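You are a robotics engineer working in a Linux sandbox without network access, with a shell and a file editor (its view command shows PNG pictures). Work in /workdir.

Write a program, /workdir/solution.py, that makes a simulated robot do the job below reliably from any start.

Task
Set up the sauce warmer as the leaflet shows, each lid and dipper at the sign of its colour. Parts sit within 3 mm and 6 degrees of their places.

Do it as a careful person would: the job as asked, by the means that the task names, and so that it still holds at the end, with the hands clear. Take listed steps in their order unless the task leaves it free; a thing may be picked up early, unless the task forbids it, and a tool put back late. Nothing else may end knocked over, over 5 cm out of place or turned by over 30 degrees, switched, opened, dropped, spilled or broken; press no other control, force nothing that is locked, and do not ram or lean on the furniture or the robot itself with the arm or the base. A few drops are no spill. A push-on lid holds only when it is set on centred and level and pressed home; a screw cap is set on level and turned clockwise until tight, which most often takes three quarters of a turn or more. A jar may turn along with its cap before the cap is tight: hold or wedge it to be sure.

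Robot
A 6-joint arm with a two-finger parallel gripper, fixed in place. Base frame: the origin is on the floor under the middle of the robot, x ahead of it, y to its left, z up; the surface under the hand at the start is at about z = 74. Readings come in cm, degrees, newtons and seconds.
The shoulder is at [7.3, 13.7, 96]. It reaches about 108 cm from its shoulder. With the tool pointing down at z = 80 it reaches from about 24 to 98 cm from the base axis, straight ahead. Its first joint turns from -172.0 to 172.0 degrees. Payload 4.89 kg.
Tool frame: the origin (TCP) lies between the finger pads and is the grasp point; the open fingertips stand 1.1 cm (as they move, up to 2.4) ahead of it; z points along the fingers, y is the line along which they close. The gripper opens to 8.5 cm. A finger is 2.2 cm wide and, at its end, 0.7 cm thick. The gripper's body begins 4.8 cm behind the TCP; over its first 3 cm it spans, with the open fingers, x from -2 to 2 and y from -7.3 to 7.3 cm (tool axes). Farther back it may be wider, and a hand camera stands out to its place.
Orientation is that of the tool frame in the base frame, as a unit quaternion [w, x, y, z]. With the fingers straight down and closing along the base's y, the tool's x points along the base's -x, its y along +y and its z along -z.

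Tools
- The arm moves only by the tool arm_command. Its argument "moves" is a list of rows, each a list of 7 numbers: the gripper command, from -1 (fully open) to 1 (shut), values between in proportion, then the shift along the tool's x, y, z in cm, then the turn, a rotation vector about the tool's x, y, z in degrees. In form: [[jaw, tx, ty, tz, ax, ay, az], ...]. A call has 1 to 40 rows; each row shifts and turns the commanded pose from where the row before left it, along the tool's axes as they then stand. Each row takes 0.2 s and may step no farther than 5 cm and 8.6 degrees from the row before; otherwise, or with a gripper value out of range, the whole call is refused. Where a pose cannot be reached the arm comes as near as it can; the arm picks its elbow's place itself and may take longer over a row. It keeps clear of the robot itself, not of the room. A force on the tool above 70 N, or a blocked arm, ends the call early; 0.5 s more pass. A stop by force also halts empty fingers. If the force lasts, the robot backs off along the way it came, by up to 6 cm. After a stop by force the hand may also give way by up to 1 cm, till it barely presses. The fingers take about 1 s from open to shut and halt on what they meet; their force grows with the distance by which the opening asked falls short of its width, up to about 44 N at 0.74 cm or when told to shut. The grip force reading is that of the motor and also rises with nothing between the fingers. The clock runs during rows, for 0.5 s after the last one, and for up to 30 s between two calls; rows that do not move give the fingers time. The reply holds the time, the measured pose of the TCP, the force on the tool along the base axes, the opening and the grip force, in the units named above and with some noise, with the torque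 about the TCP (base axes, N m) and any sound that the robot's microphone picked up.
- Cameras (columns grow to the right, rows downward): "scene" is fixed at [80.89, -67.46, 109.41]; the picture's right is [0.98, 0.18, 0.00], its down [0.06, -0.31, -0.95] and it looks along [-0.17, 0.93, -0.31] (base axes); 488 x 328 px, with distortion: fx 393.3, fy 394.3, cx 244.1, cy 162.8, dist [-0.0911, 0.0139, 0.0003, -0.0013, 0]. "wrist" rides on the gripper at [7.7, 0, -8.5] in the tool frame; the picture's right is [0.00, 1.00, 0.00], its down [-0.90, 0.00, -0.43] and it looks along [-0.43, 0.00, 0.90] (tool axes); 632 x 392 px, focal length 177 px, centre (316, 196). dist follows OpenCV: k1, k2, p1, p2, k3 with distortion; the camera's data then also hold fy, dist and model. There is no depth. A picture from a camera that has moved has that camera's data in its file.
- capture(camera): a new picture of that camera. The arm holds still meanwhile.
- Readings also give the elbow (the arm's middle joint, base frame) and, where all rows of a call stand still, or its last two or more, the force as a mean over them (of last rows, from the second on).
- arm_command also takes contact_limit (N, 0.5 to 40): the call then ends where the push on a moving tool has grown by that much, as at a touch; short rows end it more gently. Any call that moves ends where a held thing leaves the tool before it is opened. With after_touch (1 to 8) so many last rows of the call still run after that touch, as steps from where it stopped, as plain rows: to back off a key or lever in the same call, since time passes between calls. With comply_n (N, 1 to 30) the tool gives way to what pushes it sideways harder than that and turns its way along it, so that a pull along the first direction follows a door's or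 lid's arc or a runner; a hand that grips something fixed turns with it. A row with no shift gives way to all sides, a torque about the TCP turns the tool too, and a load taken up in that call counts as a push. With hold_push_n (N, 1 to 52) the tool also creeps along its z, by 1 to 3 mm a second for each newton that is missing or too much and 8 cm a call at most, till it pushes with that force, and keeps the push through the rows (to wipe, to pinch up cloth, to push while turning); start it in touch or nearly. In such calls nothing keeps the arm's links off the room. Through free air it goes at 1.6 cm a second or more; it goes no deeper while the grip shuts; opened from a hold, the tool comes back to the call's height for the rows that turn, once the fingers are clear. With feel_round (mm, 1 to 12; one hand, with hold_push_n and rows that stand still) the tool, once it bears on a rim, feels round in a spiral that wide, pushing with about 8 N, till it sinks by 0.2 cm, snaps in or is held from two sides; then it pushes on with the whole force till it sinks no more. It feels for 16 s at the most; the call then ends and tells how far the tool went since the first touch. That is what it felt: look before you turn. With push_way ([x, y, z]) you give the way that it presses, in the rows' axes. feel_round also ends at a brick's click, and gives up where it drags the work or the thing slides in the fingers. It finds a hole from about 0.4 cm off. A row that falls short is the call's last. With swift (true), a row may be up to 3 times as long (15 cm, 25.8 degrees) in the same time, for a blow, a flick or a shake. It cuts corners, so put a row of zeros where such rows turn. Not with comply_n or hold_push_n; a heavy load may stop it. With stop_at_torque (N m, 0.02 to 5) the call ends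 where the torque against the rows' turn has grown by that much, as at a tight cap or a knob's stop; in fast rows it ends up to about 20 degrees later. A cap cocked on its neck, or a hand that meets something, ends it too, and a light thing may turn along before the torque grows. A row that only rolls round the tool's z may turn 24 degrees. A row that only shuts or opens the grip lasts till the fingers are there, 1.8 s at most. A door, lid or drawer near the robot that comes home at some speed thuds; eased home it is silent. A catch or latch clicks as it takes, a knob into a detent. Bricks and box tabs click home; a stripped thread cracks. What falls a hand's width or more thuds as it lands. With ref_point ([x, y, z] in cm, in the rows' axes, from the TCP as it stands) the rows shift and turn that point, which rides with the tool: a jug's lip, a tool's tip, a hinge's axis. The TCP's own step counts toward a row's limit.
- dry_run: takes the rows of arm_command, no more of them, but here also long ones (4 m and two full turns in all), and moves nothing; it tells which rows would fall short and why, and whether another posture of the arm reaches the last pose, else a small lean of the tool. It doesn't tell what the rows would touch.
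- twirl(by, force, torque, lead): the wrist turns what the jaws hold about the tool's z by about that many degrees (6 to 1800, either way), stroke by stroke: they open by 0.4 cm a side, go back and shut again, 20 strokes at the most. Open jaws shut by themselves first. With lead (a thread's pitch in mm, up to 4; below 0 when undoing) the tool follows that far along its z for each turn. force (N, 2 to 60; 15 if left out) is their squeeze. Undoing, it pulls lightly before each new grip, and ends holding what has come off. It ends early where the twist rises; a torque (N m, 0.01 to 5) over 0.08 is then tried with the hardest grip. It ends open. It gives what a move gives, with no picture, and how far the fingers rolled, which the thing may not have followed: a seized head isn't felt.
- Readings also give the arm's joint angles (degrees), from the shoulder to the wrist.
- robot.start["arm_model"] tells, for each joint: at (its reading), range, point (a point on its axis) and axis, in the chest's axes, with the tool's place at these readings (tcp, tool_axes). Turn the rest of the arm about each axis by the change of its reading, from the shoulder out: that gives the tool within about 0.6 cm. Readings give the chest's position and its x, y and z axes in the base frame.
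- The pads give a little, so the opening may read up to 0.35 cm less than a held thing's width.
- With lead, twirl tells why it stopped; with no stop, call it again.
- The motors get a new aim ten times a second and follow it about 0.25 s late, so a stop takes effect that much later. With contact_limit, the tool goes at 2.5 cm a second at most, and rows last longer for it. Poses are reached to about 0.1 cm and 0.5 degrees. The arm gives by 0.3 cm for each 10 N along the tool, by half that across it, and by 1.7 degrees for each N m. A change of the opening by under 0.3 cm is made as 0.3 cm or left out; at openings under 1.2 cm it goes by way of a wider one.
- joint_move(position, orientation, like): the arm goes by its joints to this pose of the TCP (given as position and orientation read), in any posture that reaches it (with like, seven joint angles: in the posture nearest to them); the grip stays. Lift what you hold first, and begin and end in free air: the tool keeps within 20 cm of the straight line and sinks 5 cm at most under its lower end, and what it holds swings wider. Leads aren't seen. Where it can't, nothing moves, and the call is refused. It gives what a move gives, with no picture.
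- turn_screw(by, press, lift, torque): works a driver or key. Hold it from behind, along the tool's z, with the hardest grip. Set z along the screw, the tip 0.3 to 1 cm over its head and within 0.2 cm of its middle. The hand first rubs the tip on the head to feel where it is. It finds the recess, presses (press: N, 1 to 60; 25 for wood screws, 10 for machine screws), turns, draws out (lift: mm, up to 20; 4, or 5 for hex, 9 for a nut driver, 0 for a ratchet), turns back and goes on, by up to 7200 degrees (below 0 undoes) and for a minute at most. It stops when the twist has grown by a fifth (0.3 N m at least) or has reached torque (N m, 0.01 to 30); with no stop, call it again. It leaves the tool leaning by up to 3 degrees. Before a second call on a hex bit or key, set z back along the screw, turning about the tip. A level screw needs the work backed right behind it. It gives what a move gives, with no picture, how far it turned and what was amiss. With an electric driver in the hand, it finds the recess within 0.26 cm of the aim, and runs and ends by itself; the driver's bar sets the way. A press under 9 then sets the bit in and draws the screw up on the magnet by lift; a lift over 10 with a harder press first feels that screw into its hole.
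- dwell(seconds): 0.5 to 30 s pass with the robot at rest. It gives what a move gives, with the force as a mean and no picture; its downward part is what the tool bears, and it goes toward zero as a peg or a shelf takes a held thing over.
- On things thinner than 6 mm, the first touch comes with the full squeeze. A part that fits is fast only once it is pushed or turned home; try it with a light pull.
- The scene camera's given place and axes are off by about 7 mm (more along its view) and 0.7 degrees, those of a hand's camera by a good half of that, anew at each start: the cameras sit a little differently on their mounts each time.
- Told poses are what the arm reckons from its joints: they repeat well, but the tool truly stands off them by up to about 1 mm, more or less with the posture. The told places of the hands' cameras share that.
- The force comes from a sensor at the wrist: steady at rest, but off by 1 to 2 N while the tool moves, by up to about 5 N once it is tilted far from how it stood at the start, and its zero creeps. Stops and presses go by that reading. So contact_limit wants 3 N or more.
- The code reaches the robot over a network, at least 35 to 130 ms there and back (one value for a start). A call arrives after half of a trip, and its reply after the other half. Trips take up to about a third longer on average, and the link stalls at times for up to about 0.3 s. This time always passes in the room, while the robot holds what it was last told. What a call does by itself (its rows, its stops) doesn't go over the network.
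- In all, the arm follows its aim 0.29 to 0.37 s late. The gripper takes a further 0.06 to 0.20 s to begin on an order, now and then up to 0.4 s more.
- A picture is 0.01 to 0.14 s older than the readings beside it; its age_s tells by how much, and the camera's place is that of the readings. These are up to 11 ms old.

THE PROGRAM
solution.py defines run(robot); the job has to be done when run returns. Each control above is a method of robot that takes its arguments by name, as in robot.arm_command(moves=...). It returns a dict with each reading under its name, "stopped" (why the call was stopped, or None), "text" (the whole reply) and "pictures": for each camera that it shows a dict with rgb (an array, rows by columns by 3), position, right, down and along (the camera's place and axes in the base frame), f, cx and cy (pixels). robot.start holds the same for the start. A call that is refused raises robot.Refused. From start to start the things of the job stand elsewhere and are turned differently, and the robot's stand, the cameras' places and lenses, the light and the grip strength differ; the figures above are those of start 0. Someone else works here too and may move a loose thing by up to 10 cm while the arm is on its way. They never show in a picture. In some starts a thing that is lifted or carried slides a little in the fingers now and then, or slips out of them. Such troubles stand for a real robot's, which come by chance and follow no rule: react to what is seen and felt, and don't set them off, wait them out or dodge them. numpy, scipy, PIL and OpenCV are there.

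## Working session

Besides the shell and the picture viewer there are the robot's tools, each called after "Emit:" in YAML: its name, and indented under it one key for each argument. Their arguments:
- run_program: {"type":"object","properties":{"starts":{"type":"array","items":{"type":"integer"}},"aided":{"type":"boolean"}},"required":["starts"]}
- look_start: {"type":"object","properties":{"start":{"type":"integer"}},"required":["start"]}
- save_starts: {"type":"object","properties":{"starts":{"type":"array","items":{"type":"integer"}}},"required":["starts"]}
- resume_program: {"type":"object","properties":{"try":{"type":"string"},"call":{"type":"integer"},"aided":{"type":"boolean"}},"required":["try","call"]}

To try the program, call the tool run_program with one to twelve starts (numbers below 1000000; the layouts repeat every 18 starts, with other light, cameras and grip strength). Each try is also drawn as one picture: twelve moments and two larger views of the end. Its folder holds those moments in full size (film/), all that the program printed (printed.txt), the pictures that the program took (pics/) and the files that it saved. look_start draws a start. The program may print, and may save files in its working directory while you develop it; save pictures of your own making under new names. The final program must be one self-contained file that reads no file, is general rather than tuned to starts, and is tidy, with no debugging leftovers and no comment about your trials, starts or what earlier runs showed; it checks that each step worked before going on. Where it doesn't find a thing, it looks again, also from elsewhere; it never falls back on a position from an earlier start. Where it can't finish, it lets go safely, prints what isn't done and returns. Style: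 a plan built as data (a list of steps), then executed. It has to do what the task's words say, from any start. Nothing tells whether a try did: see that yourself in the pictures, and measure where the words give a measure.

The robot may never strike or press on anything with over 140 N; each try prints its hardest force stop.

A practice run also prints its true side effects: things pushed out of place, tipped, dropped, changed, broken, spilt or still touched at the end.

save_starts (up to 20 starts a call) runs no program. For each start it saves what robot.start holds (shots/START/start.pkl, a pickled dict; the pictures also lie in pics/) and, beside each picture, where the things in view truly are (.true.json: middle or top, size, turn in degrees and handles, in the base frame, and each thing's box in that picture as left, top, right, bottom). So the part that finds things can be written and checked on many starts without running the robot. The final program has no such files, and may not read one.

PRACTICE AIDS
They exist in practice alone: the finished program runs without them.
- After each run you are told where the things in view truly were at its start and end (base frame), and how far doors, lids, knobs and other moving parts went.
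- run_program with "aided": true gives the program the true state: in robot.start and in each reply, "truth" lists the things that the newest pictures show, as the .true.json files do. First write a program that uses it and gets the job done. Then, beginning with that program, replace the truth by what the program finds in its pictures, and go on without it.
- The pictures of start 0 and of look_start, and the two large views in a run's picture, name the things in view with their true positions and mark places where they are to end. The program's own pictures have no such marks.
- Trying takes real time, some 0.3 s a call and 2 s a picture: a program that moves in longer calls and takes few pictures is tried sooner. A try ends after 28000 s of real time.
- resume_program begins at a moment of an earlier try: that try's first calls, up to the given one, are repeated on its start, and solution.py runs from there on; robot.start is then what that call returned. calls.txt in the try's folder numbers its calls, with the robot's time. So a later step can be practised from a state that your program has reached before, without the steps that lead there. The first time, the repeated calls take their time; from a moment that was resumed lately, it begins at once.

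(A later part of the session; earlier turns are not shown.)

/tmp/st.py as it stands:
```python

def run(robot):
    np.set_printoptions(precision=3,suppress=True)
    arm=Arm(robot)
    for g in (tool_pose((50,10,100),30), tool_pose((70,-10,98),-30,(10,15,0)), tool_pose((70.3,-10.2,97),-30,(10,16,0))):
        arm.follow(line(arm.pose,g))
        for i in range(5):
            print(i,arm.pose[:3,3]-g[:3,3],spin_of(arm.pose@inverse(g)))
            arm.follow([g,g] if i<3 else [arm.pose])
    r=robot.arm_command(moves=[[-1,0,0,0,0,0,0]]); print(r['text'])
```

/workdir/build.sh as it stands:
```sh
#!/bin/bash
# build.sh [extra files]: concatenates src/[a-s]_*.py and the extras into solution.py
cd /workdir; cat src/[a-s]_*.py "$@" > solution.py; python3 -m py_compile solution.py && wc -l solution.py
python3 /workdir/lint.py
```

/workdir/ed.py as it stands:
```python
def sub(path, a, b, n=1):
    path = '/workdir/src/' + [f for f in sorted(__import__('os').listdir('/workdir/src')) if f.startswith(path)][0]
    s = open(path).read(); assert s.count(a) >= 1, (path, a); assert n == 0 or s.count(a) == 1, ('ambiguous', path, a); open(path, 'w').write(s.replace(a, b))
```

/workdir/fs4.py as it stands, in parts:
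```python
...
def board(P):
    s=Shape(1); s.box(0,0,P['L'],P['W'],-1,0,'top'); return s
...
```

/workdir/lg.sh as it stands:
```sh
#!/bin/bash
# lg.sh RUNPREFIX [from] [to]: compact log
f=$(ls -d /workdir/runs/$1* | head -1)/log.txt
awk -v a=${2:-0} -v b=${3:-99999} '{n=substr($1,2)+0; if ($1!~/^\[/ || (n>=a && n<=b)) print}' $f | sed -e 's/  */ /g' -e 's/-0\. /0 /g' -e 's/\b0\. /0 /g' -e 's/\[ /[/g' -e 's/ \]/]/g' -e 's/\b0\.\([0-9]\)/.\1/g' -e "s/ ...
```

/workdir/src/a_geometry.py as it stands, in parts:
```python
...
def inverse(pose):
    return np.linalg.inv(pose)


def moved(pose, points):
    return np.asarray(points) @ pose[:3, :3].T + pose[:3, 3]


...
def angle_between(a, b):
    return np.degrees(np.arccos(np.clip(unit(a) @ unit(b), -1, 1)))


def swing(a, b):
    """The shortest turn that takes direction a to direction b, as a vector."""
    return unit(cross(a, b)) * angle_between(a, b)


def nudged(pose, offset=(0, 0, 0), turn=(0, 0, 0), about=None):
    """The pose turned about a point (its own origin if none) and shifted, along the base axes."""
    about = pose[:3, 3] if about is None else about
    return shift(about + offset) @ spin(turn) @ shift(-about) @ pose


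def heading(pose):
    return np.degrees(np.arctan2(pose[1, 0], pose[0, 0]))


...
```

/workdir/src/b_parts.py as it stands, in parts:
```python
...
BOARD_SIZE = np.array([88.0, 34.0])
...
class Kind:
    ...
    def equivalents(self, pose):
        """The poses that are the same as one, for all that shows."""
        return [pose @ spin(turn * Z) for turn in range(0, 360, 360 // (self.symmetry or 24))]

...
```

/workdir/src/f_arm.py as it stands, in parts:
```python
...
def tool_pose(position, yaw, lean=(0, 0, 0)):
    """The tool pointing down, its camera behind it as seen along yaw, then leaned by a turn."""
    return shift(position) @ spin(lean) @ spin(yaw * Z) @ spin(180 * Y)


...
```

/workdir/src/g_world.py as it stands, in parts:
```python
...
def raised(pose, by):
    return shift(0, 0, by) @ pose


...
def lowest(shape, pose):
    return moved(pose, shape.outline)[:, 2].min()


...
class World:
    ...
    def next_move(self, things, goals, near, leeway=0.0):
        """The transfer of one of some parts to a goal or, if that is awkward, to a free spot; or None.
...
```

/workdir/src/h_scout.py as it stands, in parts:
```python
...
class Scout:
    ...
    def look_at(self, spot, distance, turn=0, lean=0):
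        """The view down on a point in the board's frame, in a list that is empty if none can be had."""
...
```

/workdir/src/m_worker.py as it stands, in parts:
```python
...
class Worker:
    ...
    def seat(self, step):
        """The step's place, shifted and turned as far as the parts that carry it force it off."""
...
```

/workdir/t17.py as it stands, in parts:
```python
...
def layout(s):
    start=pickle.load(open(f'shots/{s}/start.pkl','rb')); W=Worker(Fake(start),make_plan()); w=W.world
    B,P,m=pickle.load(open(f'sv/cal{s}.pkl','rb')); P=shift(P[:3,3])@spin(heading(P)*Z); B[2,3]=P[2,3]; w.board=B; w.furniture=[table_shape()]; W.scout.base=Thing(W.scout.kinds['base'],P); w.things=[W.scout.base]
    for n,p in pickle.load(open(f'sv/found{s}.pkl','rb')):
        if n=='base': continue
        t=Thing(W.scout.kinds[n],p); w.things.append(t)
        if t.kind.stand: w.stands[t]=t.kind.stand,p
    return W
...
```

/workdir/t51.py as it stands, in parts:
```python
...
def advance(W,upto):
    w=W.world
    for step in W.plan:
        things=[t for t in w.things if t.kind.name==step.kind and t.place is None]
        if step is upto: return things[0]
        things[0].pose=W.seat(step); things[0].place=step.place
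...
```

View /workdir/v/a.png

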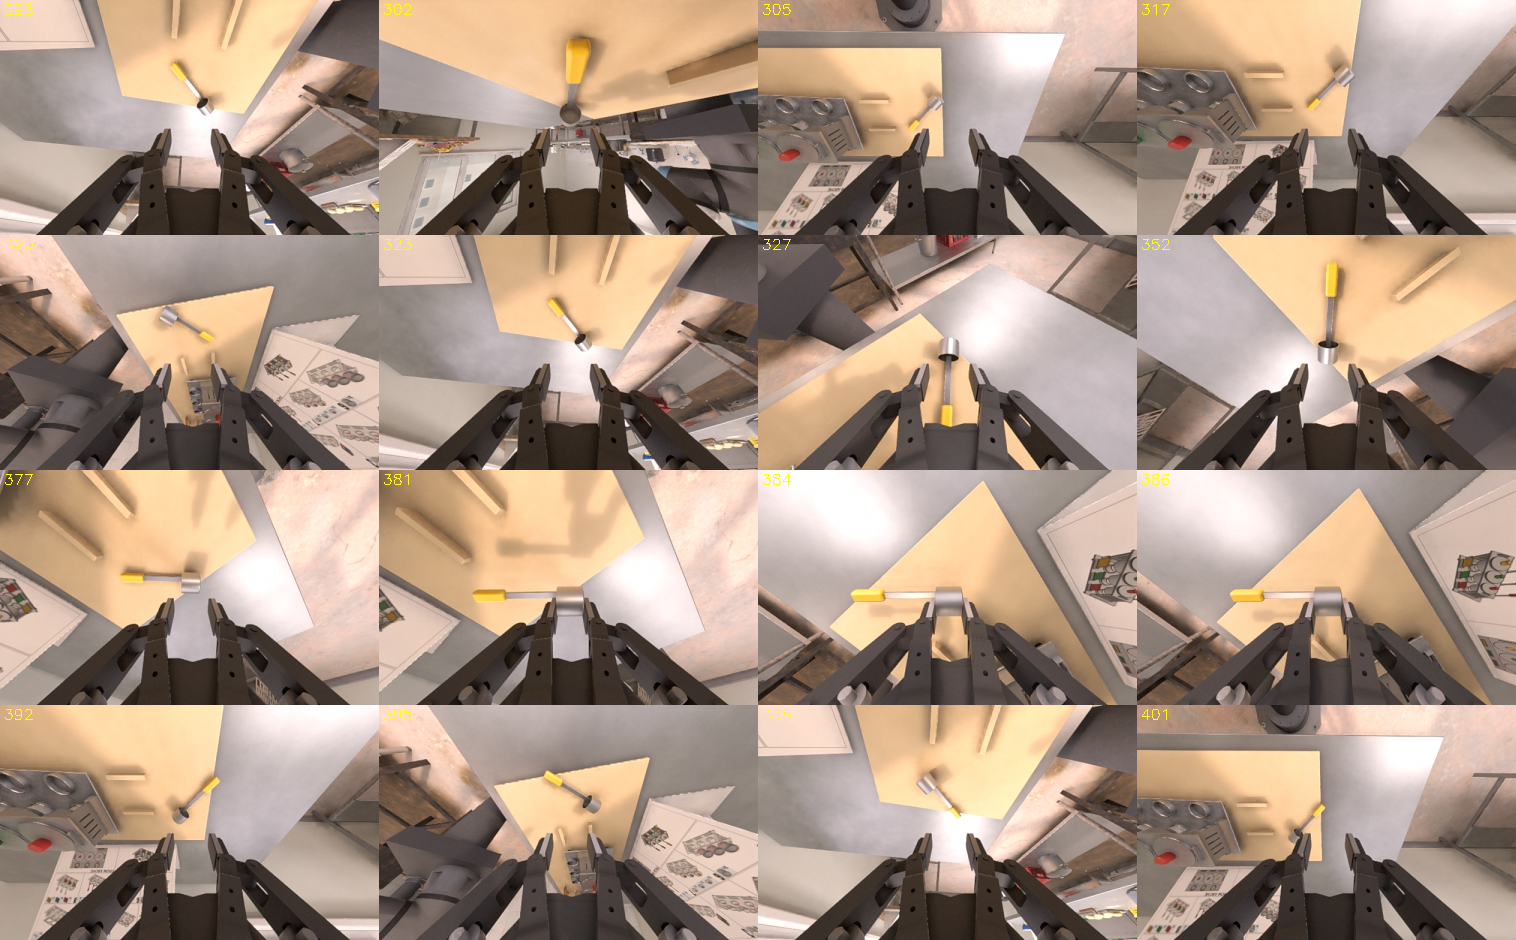

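```bash
cd /workdir; cat t17.py; cat st.py; cat t51.py
```

```text
from t16 import *
def layout(s):
    start=pickle.load(open(f'shots/{s}/start.pkl','rb')); W=Worker(Fake(start),make_plan()); w=W.world
    B,P,m=pickle.load(open(f'sv/cal{s}.pkl','rb')); P=shift(P[:3,3])@spin(heading(P)*Z); B[2,3]=P[2,3]; w.board=B; w.furniture=[table_shape()]; W.scout.base=Thing(W.scout.kinds['base'],P); w.things=[W.scout.base]
    for n,p in pickle.load(open(f'sv/found{s}.pkl','rb')):
        if n=='base': continue
        t=Thing(W.scout.kinds[n],p); w.things.append(t)
        if t.kind.stand: w.stands[t]=t.kind.stand,p
    return W
if __name__=='__main__':
    for s in map(int,sys.argv[1:]): print('==',s,flush=True); simulate(layout(s),False)
# offline: W = state('runs/X/stateN.pkl')
from dev import *
class Fake:
    def __init__(s, start): s.start = start
def state(path):
    D = pickle.load(open('/workdir/' + path, 'rb')); s = Worker(Fake(D['start']), make_plan())
    w = s.world; T = [Thing(s.scout.kinds[n], p, pl, h and 'v2' in D) for n, p, pl, h in D['things']]; w.things = list(T); s.scout.base = [t for t in T if t.kind.name == 'base'][0]
    w.stands = {T[i]: (T[i].kind.stand, p) for i, p in D['stands'].items()}; w.board = D['board']; w.furniture = [table_shape()]; s.arm.mount.pose = D['mount']; s.arm.jaw = D['jaw']; s.arm.note(D['rep'])
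    if D['load']: w.load = w.things.pop(); w.grasp = Grasp(*D['load'][:5])
    return s
def named(W, n): return [t for t in W.world.things if t.kind.name == n]
plan = {s.name: s for s in make_plan()}
# t51.py KINDWORD N layouts...: share of random landing poses near the carry path for which next_move finds nothing
from t17 import *
import os
def advance(W,upto):
    w=W.world
    for step in W.plan:
        things=[t for t in w.things if t.kind.name==step.kind and t.place is None]
        if step is upto: return things[0]
        things[0].pose=W.seat(step); things[0].place=step.place
def landing(W,t,step,rng):
    w=W.world; sh=t.kind.shape; a,b=t.middle,moved(W.seat(step),sh.middle); others=w.bodies(t)
    for _ in range(200):
        p=a+(b-a)*rng.uniform(.3,1)+rng.normal(0,4,3); turns=list(t.kind.tumbles)+([0*X] if t.kind.symmetry==0 else []); turn=turns[rng.integers(len(turns))]
        pose=spin(rng.uniform(0,360)*Z)@spin(turn); pose=shift((p-moved(pose,sh.middle))*(1,1,0))@pose; pose=raised(pose,w.board[2,3]-2-lowest(sh,pose))
        def hit(pose): return any(min(body.distance(moved(inverse(at)@pose,sh.outline),0).min(),sh.distance(moved(inverse(pose)@at,body.outline),0).min(),body.distance(moved(inverse(at)@pose,sh.outline*.9+.1*sh.middle),0).min())<-.02 for body,at in others+[(table_shape(),w.board)] if norm(moved(at,body.middle)-pose[:3,3])<body.radius+20)
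        for k in range(60,-2,-1):
            if hit(raised(pose,.1*k+.9)): break
        z=lowest(sh,raised(pose,.1*k+1))-w.board[2,3]
        if z<.15 or 1.7<z<1.95 or 'panel' in t.kind.name and z<3.1 and abs(moved(inverse(W.scout.base.pose),moved(pose,sh.middle))[:2]).__lt__((12,7)).all(): return raised(pose,.1*k+1)
if __name__=='__main__':
  word,N=sys.argv[1],int(sys.argv[2]); out=[]
  for s in map(int,sys.argv[3:]):
    rng=np.random.default_rng(s)
    for i in range(N):
        W=layout(s); steps=[x for x in W.plan if word in x.kind]; step=steps[rng.integers(len(steps))]; t=advance(W,step); w=W.world
        t.pose=landing(W,t,step,rng); t0=time.time(); goals=t.kind.equivalents(W.seat(step)); near=tool_pose(t.middle+25*Z,heading(w.board)+90); line_=f"{s}.{i} {moved(inverse(w.board),t.middle).round(1)} t{angle_between(t.pose[:3,2],Z):.0f}:"
        for k in range(4):
            T=w.next_move([t],goals,near)
            if T is None: line_+=' STUCK'; break
            line_+=f" w{T.grasp.width} c{T.cost:.1f} t{angle_between(T.goal[:3,2],Z):.0f};"
            if any(T.goal is g for g in goals): break
            P=T.goal if T.goal[2,2]<.5 else nudged(T.goal,turn=swing(T.goal[:3,2],Z)); t.pose=raised(P,w.board[2,3]-lowest(t.kind.shape,P)); near=T.goal@T.grasp.tool
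        else: line_+=' LOOP'
        out.append(line_); 
        if 'STUCK' in line_ or 'LOOP' in line_ or time.time()-t0>60 or os.environ.get('V'): print(line_,f'{time.time()-t0:.0f}s',flush=True)
  print(word,len(out),'stuck',sum('STUCK' in l or 'LOOP' in l for l in out),'moves',np.mean([l.count(';') for l in out]).round(1))
```

```bash
cd /workdir; cat > t73.py <<'E'
# lying dippers of the 18 layouts: planned moves
from t51 import *
for s in map(int,sys.argv[1:]):
    for c in ('yellow','green','red'):
        W=layout(s); step=[x for x in W.plan if x.name==c+' dipper'][0]; t=advance(W,step); w=W.world
        if t.pose[2,2]>.9: continue
        goals=t.kind.equivalents(W.seat(step)); near=tool_pose(t.middle+25*Z,heading(w.board)+90); L=f"{s} {c} {moved(inverse(w.board),t.middle).round(0)}:"; t0=time.time()
        for k in range(4):
            T=w.next_move([t],goals,near)
            if T is None: L+=' STUCK'; break
            L+=f" w{T.grasp.width} c{T.cost:.1f} t{angle_between(T.goal[:3,2],Z):.0f} {moved(inverse(w.board)@T.goal,t.kind.shape.middle)[:2].round(0)};"
            if any(T.goal is g for g in goals): break
            P=T.goal if T.goal[2,2]<.5 else nudged(T.goal,turn=swing(T.goal[:3,2],Z)); t.pose=raised(P,w.board[2,3]-lowest(t.kind.shape,P)); near=T.goal@T.grasp.tool
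        print(L,f'{time.time()-t0:.0f}s',flush=True)
E
head -5 dev.py; (python3 t73.py 0 1 2 3 4 5 6 7 8 > /tmp/a1.txt & python3 t73.py 9 10 11 12 13 14 15 16 17 > /tmp/a2.txt; wait); cat /tmp/a1.txt /tmp/a2.txt
```

```text
import glob,pickle,sys,json,time
for f in sorted(glob.glob('/workdir/src/[a-s]_*.py')): exec(compile(open(f).read(),f,'exec'))
np.set_printoptions(precision=2,suppress=True,linewidth=160)
def loadpic(base):
    j=json.load(open(base+'.json')); j['rgb']=cv2.imread(base+'.png')[:,:,::-1].copy(); return j
0 yellow [31. 27.  1.]: w3.6 c2.2 t88 [-39.  -0.]; w3.6 c4.3 t0 [-36.  10.]; w1.6 c0.2 t0 [ 6. -4.]; 29s
1 yellow [29. 25.  1.]: w3.6 c4.7 t0 [-39.  12.]; w1.2 c0.2 t0 [-9. 13.]; 3s
3 yellow [21. 27.  1.]: w3.6 c3.0 t88 [  9. -10.]; w3.6 c4.5 t0 [-39.  -4.]; w1.6 c0.1 t0 [-9. 13.]; 26s
9 yellow [31. 28.  1.]: w3.6 c2.9 t91 [  9. -10.]; w3.6 c3.7 t0 [-39.  -2.]; w1.2 c0.1 t0 [-9. 13.]; 21s
17 yellow [28. 28.  0.]: w3.6 c1.9 t100 [-36. -10.]; w3.6 c4.8 t0 [-36. -10.]; w1.2 c0.3 t0 [-5. 13.]; 32s
```

```bash
cd /workdir; python3 - <<'E'
from ed import sub
sub('g_', "< BOARD_SIZE / 2 + 1).all()]", "< BOARD_SIZE / 2).all()]")
sub('m_', '''        views = [view for turn in (0, -60, -120, 180, 120, 60) for view in scout.look_at(spot, 27, turn, 25)]
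''','''        views = [view for turn in (0, -60, -120, 180, 120, 60) for view in scout.look_at(spot, 27, turn, 25)]
        views += scout.look_at(spot, 33)
''')
sub('m_', "Looks at the warmer from all round, and checks every part that is not under another.", "Looks at the warmer from all round and from above, and checks every part that is not under another.")
E
(python3 t73.py 0 1 3 > /tmp/a1.txt & python3 t73.py 9 17 > /tmp/a2.txt; wait); cat /tmp/a1.txt /tmp/a2.txt; ./build.sh src/x_debug.py
```

```text
0 yellow [31. 27.  1.]: w3.6 c2.0 t88 [-39.  -0.]; w3.6 c4.4 t0 [-36.  10.]; w1.6 c0.3 t0 [ 6. -4.]; 18s
1 yellow [29. 25.  1.]: w3.6 c4.7 t0 [-39.  12.]; w1.2 c0.2 t0 [-9. 13.]; 2s
3 yellow [21. 27.  1.]: w3.6 c3.0 t88 [  9. -10.]; w3.6 c4.5 t0 [-39.  -4.]; w1.6 c0.1 t0 [-9. 13.]; 28s
9 yellow [31. 28.  1.]: w3.6 c2.9 t91 [  9. -10.]; w3.6 c3.7 t0 [-39.  -2.]; w1.2 c0.1 t0 [-9. 13.]; 21s
17 yellow [28. 28.  0.]: w3.6 c1.9 t100 [-36. -10.]; w3.6 c4.8 t0 [-36. -10.]; w1.2 c0.3 t0 [-5. 13.]; 23s
2490 solution.py
long lines: []
```

Emit:
run_program:
  starts: [36,39,38,40,41,42]
  aided: true

```text
start 36: the program ran to its end; ended at 1538 s after 735 calls; force stops 0; side effects: none; picture: runs/052_start36/film.png
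truly, at the start (base frame, cm): warmer base middle [50.9, 28.7, 77.0], turned 133.0 degrees; warming candle middle [40.5, 18.7, 76.1], turned -144.0 degrees; sauce pot middle [11.4, 48.7, 77.4], turned -52.0 degrees; yellow knob lid middle [82.7, -7.3, 76.3], turned -119.0 degrees; yellow dipper middle [92.0, 22.6, 75.9], turned -57.0 degrees; yellow dhal sign middle [62.8, -4.5, 77.2], turned -45.0 degrees; warming candle middle [56.8, -7.0, 75.7], turned -17.0 degrees; sauce pot middle [23.3, 52.1, 77.6], turned -45.0 degrees; green knob lid middle [91.2, 1.4, 76.3], turned 138.0 degrees; green dipper middle [70.9, 1.8, 82.0], turned -121.0 degrees; green chutney sign middle [66.7, -0.5, 77.2], turned -45.0 degrees; warming candle middle [42.3, 7.5, 75.7], turned 159.0 degrees; sauce pot middle [28.1, 61.9, 77.6], turned -147.0 degrees; red knob lid middle [72.8, -17.4, 76.3], turned 79.0 degrees; red dipper middle [77.2, 8.2, 82.0], turned 53.0 degrees; red sambal sign middle [56.4, 1.9, 77.2], turned -45.0 degrees
truly, at the end (base frame, cm): warmer base middle [50.9, 28.7, 77.0], turned 133.0 degrees; warming candle middle [57.7, 22.8, 77.9], turned -112.0 degrees; sauce pot middle [45.4, 36.0, 83.0], turned -109.0 degrees; yellow knob lid middle [57.8, 22.7, 86.6], turned -93.0 degrees; yellow dipper middle [52.3, 17.5, 83.8], turned 133.0 degrees; yellow dhal sign middle [62.8, 27.3, 79.0], turned 132.0 degrees; warming candle middle [51.6, 29.4, 77.9], turned 41.0 degrees; sauce pot middle [51.7, 29.4, 83.0], turned -88.0 degrees; green knob lid middle [51.7, 29.3, 86.6], turned 158.0 degrees; green dipper middle [46.0, 24.2, 83.8], turned 133.0 degrees; green chutney sign middle [56.7, 34.0, 79.0], turned -47.0 degrees; warming candle middle [45.5,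 35.9, 77.9], turned -161.0 degrees; sauce pot middle [57.9, 22.7, 83.0], turned -166.0 degrees; red knob lid middle [45.5, 36.0, 86.6], turned 137.0 degrees; red dipper middle [40.0, 30.9, 83.8], turned 133.0 degrees; red sambal sign middle [50.5, 40.6, 79.0], turned 133.0 degrees
left candle: the fingers did not close on it as they should
green lid: it slipped out of the fingers
yellow dipper: it did not stay as it was put down
yellow dipper: the yellow dipper is not to be seen any more
the warmer is set up

start 39: the program ran to its end; ended at 1277 s after 626 calls; force stops 0; side effects: none; picture: runs/052_start39/film.png
truly, at the start (base frame, cm): warmer base middle [62.9, 29.7, 77.0], turned -45.0 degrees; warming candle middle [47.5, 24.5, 76.1], turned 165.0 degrees; sauce pot middle [22.8, 44.4, 77.6], turned -45.0 degrees; yellow knob lid middle [87.5, -4.7, 76.6], turned -100.0 degrees; yellow dipper middle [92.9, 29.3, 75.9], turned -47.0 degrees; yellow dhal sign middle [70.0, -4.2, 77.2], turned -45.0 degrees; warming candle middle [42.4, 17.4, 76.1], turned -125.0 degrees; sauce pot middle [29.0, 53.9, 77.6], turned 128.0 degrees; green knob lid middle [101.2, 4.1, 76.3], turned 77.0 degrees; green dipper middle [74.4, 5.4, 82.0], turned -39.0 degrees; green chutney sign middle [73.9, -0.4, 77.2], turned -45.0 degrees; warming candle middle [61.6, 10.0, 76.1], turned 19.0 degrees; sauce pot middle [44.1, 63.1, 77.6], turned -43.0 degrees; red knob lid middle [77.6, -10.5, 76.6], turned -45.0 degrees; red dipper middle [81.1, 7.7, 82.0], turned -45.0 degrees; red sambal sign middle [63.6, 2.1, 77.2], turned -45.0 degrees
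truly, at the end (base frame, cm): warmer base middle [62.8, 29.7, 77.0], turned -45.0 degrees; warming candle middle [68.5, 22.6, 77.9], turned 151.0 degrees; sauce pot middle [55.8, 35.4, 83.0], turned -58.0 degrees; yellow knob lid middle [55.7, 35.4, 86.6], turned -71.0 degrees; yellow dipper middle [61.2, 40.6, 83.8], turned -45.0 degrees; yellow dhal sign middle [51.0, 30.6, 79.0], turned -46.0 degrees; warming candle middle [62.1, 28.9, 77.9], turned -111.0 degrees; sauce pot middle [62.2, 29.0, 83.0], turned 85.0 degrees; green knob lid middle [62.3, 29.0, 86.6], turned 94.0 degrees; green dipper middle [67.6, 34.3, 83.8], turned -46.0 degrees; green chutney sign middle [57.3, 24.2, 79.0], turned -45.0 degrees; warming candle middle [55.9, 35.4, 77.9], turned 34.0 degrees; sauce pot middle [68.3, 22.7, 83.0], turned -65.0 degrees; red knob lid middle [68.5, 22.5, 86.7], turned -121.0 degrees; red dipper middle [73.8, 27.8, 83.8], turned -45.0 degrees; red sambal sign middle [63.6, 17.8, 79.0], turned -45.0 degrees
red sign: it does not go into its seat
red sign: not where it was: base
the warmer is set up

start 38: the program ran to its end; ended at 796 s after 424 calls; force stops 0; side effects: none; picture: runs/052_start38/film.png
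truly, at the start (base frame, cm): warmer base middle [61.6, 30.1, 77.0], turned -55.0 degrees; warming candle middle [44.1, 26.1, 76.1], turned -144.0 degrees; sauce pot middle [17.0, 44.3, 77.6], turned 23.0 degrees; yellow knob lid middle [85.8, -2.3, 76.6], turned -45.0 degrees; yellow dipper middle [89.4, 13.2, 82.0], turned 146.0 degrees; yellow dhal sign middle [70.0, -4.2, 77.2], turned -45.0 degrees; warming candle middle [46.1, 11.5, 75.7], turned 106.0 degrees; sauce pot middle [23.2, 55.0, 77.2], turned -45.0 degrees; green knob lid middle [97.2, 3.1, 76.6], turned -104.0 degrees; green dipper middle [79.8, 2.6, 82.0], turned -151.0 degrees; green chutney sign middle [73.9, -0.4, 77.2], turned -45.0 degrees; warming candle middle [65.6, -8.3, 75.7], turned 162.0 degrees; sauce pot middle [42.2, 62.6, 77.6], turned -166.0 degrees; red knob lid middle [79.3, -15.6, 76.6], turned 62.0 degrees; red dipper middle [80.2, 10.8, 82.0], turned -137.0 degrees; red sambal sign middle [63.6, 2.1, 77.2], turned -45.0 degrees
truly, at the end (base frame, cm): warmer base middle [61.6, 30.1, 77.0], turned -55.0 degrees; warming candle middle [55.7, 36.9, 77.9], turned -153.0 degrees; sauce pot middle [55.7, 36.9, 83.0], turned -46.0 degrees; yellow knob lid middle [55.7, 36.9, 86.6], turned -10.0 degrees; yellow dipper middle [62.0, 41.2, 83.8], turned -55.0 degrees; yellow dhal sign middle [50.1, 33.0, 79.0], turned -56.0 degrees; warming candle middle [65.9, 22.1, 77.9], turned 127.0 degrees; sauce pot middle [66.0, 22.2, 83.0], turned -96.0 degrees; green knob lid middle [60.8, 29.6, 86.6], turned -82.0 degrees; green dipper middle [67.0, 34.0, 83.8], turned -55.0 degrees; green chutney sign middle [55.2, 25.7, 79.0], turned -55.0 degrees; warming candle middle [60.8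, 29.5, 77.9], turned -148.0 degrees; sauce pot middle [60.9, 29.6, 83.0], turned 167.0 degrees; red knob lid middle [66.0, 22.2, 86.6], turned 97.0 degrees; red dipper middle [72.2, 26.5, 83.8], turned -55.0 degrees; red sambal sign middle [60.4, 18.3, 79.0], turned -55.0 degrees
the warmer is set up

start 40: the program ran to its end; ended at 852 s after 458 calls; force stops 0; side effects: none; picture: runs/052_start40/film.png
truly, at the start (base frame, cm): warmer base middle [59.9, 23.3, 77.0], turned -44.0 degrees; warming candle middle [57.6, -6.4, 76.1], turned 130.0 degrees; sauce pot middle [19.6, 37.5, 77.6], turned -44.0 degrees; yellow knob lid middle [83.2, -8.4, 76.6], turned -44.0 degrees; yellow dipper middle [85.6, 11.4, 82.0], turned -133.0 degrees; yellow dhal sign middle [67.5, -10.6, 77.2], turned -44.0 degrees; warming candle middle [36.4, 19.8, 76.1], turned -24.0 degrees; sauce pot middle [27.6, 45.7, 77.6], turned -44.0 degrees; green knob lid middle [90.9, 5.7, 76.6], turned 55.0 degrees; green dipper middle [75.8, -4.4, 82.0], turned -165.0 degrees; green chutney sign middle [71.3, -6.6, 77.2], turned -44.0 degrees; warming candle middle [46.9, 18.1, 76.1], turned -141.0 degrees; sauce pot middle [36.9, 56.9, 77.6], turned 76.0 degrees; red knob lid middle [78.1, -22.4, 76.4], turned 149.0 degrees; red dipper middle [79.4, 4.1, 82.0], turned -65.0 degrees; red sambal sign middle [61.0, -4.3, 77.2], turned -44.0 degrees
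truly, at the end (base frame, cm): warmer base middle [59.9, 23.3, 77.0], turned -44.0 degrees; warming candle middle [59.2, 22.5, 77.9], turned 162.0 degrees; sauce pot middle [52.8, 28.9, 83.0], turned -59.0 degrees; yellow knob lid middle [52.8, 28.8, 86.6], turned 2.0 degrees; yellow dipper middle [58.0, 34.3, 83.8], turned -44.0 degrees; yellow dhal sign middle [48.0, 24.0, 79.0], turned -44.0 degrees; warming candle middle [52.8, 28.8, 77.9], turned -24.0 degrees; sauce pot middle [59.3, 22.6, 83.0], turned -84.0 degrees; green knob lid middle [59.3, 22.6, 86.6], turned 73.0 degrees; green dipper middle [64.6, 28.0, 83.8], turned -45.0 degrees; green chutney sign middle [54.5, 17.7, 79.0], turned -44.0 degrees; sauce pot middle [65.8, 16.3, 83.0], turned 51.0 degrees; red knob lid middle [65.7, 16.3, 86.6], turned 179.0 degrees; red dipper middle [71.1, 21.7, 83.8], turned -45.0 degrees; red sambal sign middle [61.0, 11.4, 79.0], turned -44.0 degrees; end panel middle [49.2, 32.4, 81.4], turned -44.0 degrees
the warmer is set up

start 41: the program ran to its end; ended at 808 s after 447 calls; force stops 0; side effects: none; picture: runs/052_start41/film.png
truly, at the start (base frame, cm): warmer base middle [57.4, 21.2, 77.0], turned -46.0 degrees; warming candle middle [58.0, 1.1, 76.1], turned 6.0 degrees; sauce pot middle [10.2, 39.1, 77.2], turned 64.0 degrees; yellow knob lid middle [77.7, -14.3, 76.6], turned -112.0 degrees; yellow dipper middle [84.5, 8.2, 82.0], turned 47.0 degrees; yellow dhal sign middle [64.1, -12.8, 77.2], turned -46.0 degrees; warming candle middle [42.5, 16.5, 76.1], turned -145.0 degrees; sauce pot middle [26.1, 41.9, 77.6], turned 131.0 degrees; green knob lid middle [93.4, -3.8, 76.6], turned 12.0 degrees; green dipper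 middle [72.4, -4.7, 82.0], turned -46.0 degrees; green chutney sign middle [68.0, -9.0, 77.2], turned -46.0 degrees; warming candle middle [30.4, 13.8, 75.8], turned 105.0 degrees; sauce pot middle [30.4, 54.4, 77.6], turned 127.0 degrees; red knob lid middle [67.9, -22.5, 76.6], turned 174.0 degrees; red dipper middle [79.6, -0.6, 82.0], turned -34.0 degrees; red sambal sign middle [57.8, -6.4, 77.2], turned -46.0 degrees
truly, at the end (base frame, cm): warmer base middle [57.5, 21.2, 77.0], turned -46.0 degrees; warming candle middle [56.7, 20.6, 77.9], turned 20.0 degrees; sauce pot middle [63.0, 14.3, 83.0], turned -1.0 degrees; yellow knob lid middle [50.5, 26.9, 86.6], turned -83.0 degrees; yellow dipper middle [55.8, 32.3, 83.8], turned -46.0 degrees; yellow dhal sign middle [45.6, 22.2, 79.0], turned 134.0 degrees; warming candle middle [50.5, 26.9, 77.9], turned -131.0 degrees; sauce pot middle [50.5, 26.9, 83.0], turned 122.0 degrees; green knob lid middle [56.7, 20.6, 86.6], turned 27.0 degrees; green dipper middle [62.2, 25.8, 83.8], turned -46.0 degrees; green chutney sign middle [51.8, 15.8, 79.0], turned -46.0 degrees; warming candle middle [63.0, 14.1, 77.9], turned 149.0 degrees; sauce pot middle [56.7, 20.5, 83.0], turned 95.0 degrees; red knob lid middle [63.0, 14.3, 86.6], turned -156.0 degrees; red dipper middle [68.5, 19.3, 83.8], turned -46.0 degrees; red sambal sign middle [58.1, 9.3, 79.0], turned -45.0 degrees
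the warmer is set up

start 42: the program crashed; ended at 326 s after 158 calls; force stops 0; side effects: none; picture: runs/052_start42/film.png
truly, at the start (base frame, cm): warmer base middle [58.2, 12.1, 77.0], turned -45.0 degrees; warming candle middle [36.5, 3.9, 76.1], turned 75.0 degrees; sauce pot middle [13.8, 25.8, 77.6], turned 147.0 degrees; yellow knob lid middle [81.0, -19.9, 76.6], turned -45.0 degrees; yellow dipper middle [87.3, -3.3, 82.0], turned 131.0 degrees; yellow dhal sign middle [65.3, -21.9, 77.2], turned -45.0 degrees; warming candle middle [46.9, -4.7, 76.1], turned 26.0 degrees; sauce pot middle [22.7, 40.7, 77.3], turned -90.0 degrees; green knob lid middle [91.4, -11.5, 76.6], turned 32.0 degrees; green dipper middle [73.5, -13.6, 82.0], turned -45.0 degrees; green chutney sign middle [69.2, -18.0, 77.2], turned -45.0 degrees; warming candle middle [48.6, 3.7, 76.1], turned 151.0 degrees; sauce pot middle [34.5, 48.4, 77.6], turned -29.0 degrees; red knob lid middle [74.6, -36.1, 76.2], turned 165.0 degrees; red dipper middle [78.6, -8.5, 82.0], turned -45.0 degrees; red sambal sign middle [58.9, -15.5, 77.2], turned -45.0 degrees
truly, at the end (base frame, cm): warmer base middle [58.2, 12.1, 77.0], turned -45.0 degrees; warming candle middle [57.5, 11.4, 77.9], turned 90.0 degrees; sauce pot middle [13.8, 25.8, 77.6], turned 147.0 degrees; yellow knob lid middle [81.0, -19.9, 76.6], turned -45.0 degrees; yellow dipper middle [87.3, -3.3, 82.0], turned 131.0 degrees; yellow dhal sign middle [65.3, -21.9, 77.2], turned -45.0 degrees; warming candle middle [51.2, 17.7, 77.9], turned 54.0 degrees; sauce pot middle [22.7, 40.7, 77.3], turned -90.0 degrees; green knob lid middle [91.4, -11.5, 76.6], turned 32.0 degrees; green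 dipper middle [73.5, -13.6, 82.0], turned -45.0 degrees; green chutney sign middle [69.2, -18.0, 77.2], turned -45.0 degrees; warming candle middle [63.9, 5.0, 77.9], turned -167.0 degrees; sauce pot middle [34.5, 48.4, 77.6], turned -29.0 degrees; red knob lid middle [74.6, -36.1, 76.2], turned 165.0 degrees; red dipper middle [78.6, -8.5, 82.0], turned -45.0 degrees; red sambal sign middle [58.9, -15.5, 77.2], turned -45.0 degrees
right panel: it slipped out of the fingers
Traceback (most recent call last):
  File "solution.py", line 2486, in run
    try: _run(_Robot(robot, pickle.load(open('/workdir/' + _RES, 'rb'))['start'] if _RES else robot.start))
         ~~~~^^^^^^^^^^^^^^^^^^^^^^^^^^^^^^^^^^^^^^^^^^^^^^^^^^^^^^^^^^^^^^^^^^^^^^^^^^^^^^^^^^^^^^^^^^^^^^
  File "solution.py", line 2315, in run
    worker.build()
    ~~~~~~~~~~~~^^
  File "solution.py", line 2256, in build
    self.recover(trouble)
    ~~~~~~~~~~~~^^^^^^^^^
  File "solution.py", line 2355, in <lambda>
    f = getattr(cls, name); setattr(cls, name, lambda s, *a, **k: g(f, s, *a, **k))
                                                                  ~^^^^^^^^^^^^^^^
  File "solution.py", line 2423, in _
    return f(s, tr)
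  File "solution.py", line 2244, in recover
    self.inspect()
    ~~~~~~~~~~~~^^
  File "solution.py", line 2219, in inspect
    scout.refit(scout.base, views)
    ~~~~~~~~~~~^^^^^^^^^^^^^^^^^^^
  File "solution.py", line 2355, in <lambda>
    f = getattr(cls, name); setattr(cls, name, lambda s, *a, **k: g(f, s, *a, **k))
                                                                  ~^^^^^^^^^^^^^^^
  File "solution.py", line 2361, in _
    keep('refit', thing, views, b)
    ~~~~^^^^^^^^^^^^^^^^^^^^^^^^^^
  File "solution.py", line 2351, in keep
    carried=[(W.world.load.kind.name, p) for _, p in views[0].carried if W.world.load and thing is not W.world.load],
                                                     ~~~~~^^^
IndexError: list index out of range
```

```bash
cd /workdir; ./lg.sh 052_start42 | tail -32 | cut -c1-260; tail -25 runs/052_start42/calls.txt | tr '\n' ';'
```

```text
 File "solution.py", line 2486, in run
 try: _run(_Robot(robot, pickle.load(open('/workdir/' + _RES, 'rb'))['start'] if _RES else robot.start))
 ~~~~^^^^^^^^^^^^^^^^^^^^^^^^^^^^^^^^^^^^^^^^^^^^^^^^^^^^^^^^^^^^^^^^^^^^^^^^^^^^^^^^^^^^^^^^^^^^^^
 File "solution.py", line 2315, in run
 worker.build()
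 ~~~~~~~~~~~~^^
 File "solution.py", line 2256, in build
 self.recover(trouble)
 ~~~~~~~~~~~~^^^^^^^^^
 File "solution.py", line 2355, in <lambda>
 f = getattr(cls, name); setattr(cls, name, lambda s, *a, **k: g(f, s, *a, **k))
 ~^^^^^^^^^^^^^^^
 File "solution.py", line 2423, in _
 return f(s, tr)
 File "solution.py", line 2244, in recover
 self.inspect()
 ~~~~~~~~~~~~^^
 File "solution.py", line 2219, in inspect
 scout.refit(scout.base, views)
 ~~~~~~~~~~~^^^^^^^^^^^^^^^^^^^
 File "solution.py", line 2355, in <lambda>
 f = getattr(cls, name); setattr(cls, name, lambda s, *a, **k: g(f, s, *a, **k))
 ~^^^^^^^^^^^^^^^
 File "solution.py", line 2361, in _
 keep('refit', thing, views, b)
 ~~~~^^^^^^^^^^^^^^^^^^^^^^^^^^
 File "solution.py", line 2351, in keep
 carried=[(W.world.load.kind.name, p) for _, p in views[0].carried if W.world.load and thing is not W.world.load],
 ~~~~~^^^
IndexError: list index out of range

[158] END 781s real, cpu 415s, clock 325.6
134 263.0 s arm_command;135 265.8 s arm_command;136 267.3 s arm_command;137 270.2 s arm_command;138 270.3 s dry_run;139 272.4 s arm_command;140 272.5 s capture;141 272.5 s dry_run;142 275.1 s arm_command;143 275.1 s capture;144 275.2 s dry_run;145 277.7 s arm_command;146 277.8 s capture;147 277.9 s dry_run;148 280.2 s arm_command;149 280.2 s capture;150 310.3 s dry_run;151 312.6 s arm_command;152 312.7 s capture;153 312.8 s dry_run;154 317.7 s arm_command;155 317.8 s capture;156 317.9 s dry_run;157 325.6 s arm_command;158 325.7 s capture;
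```

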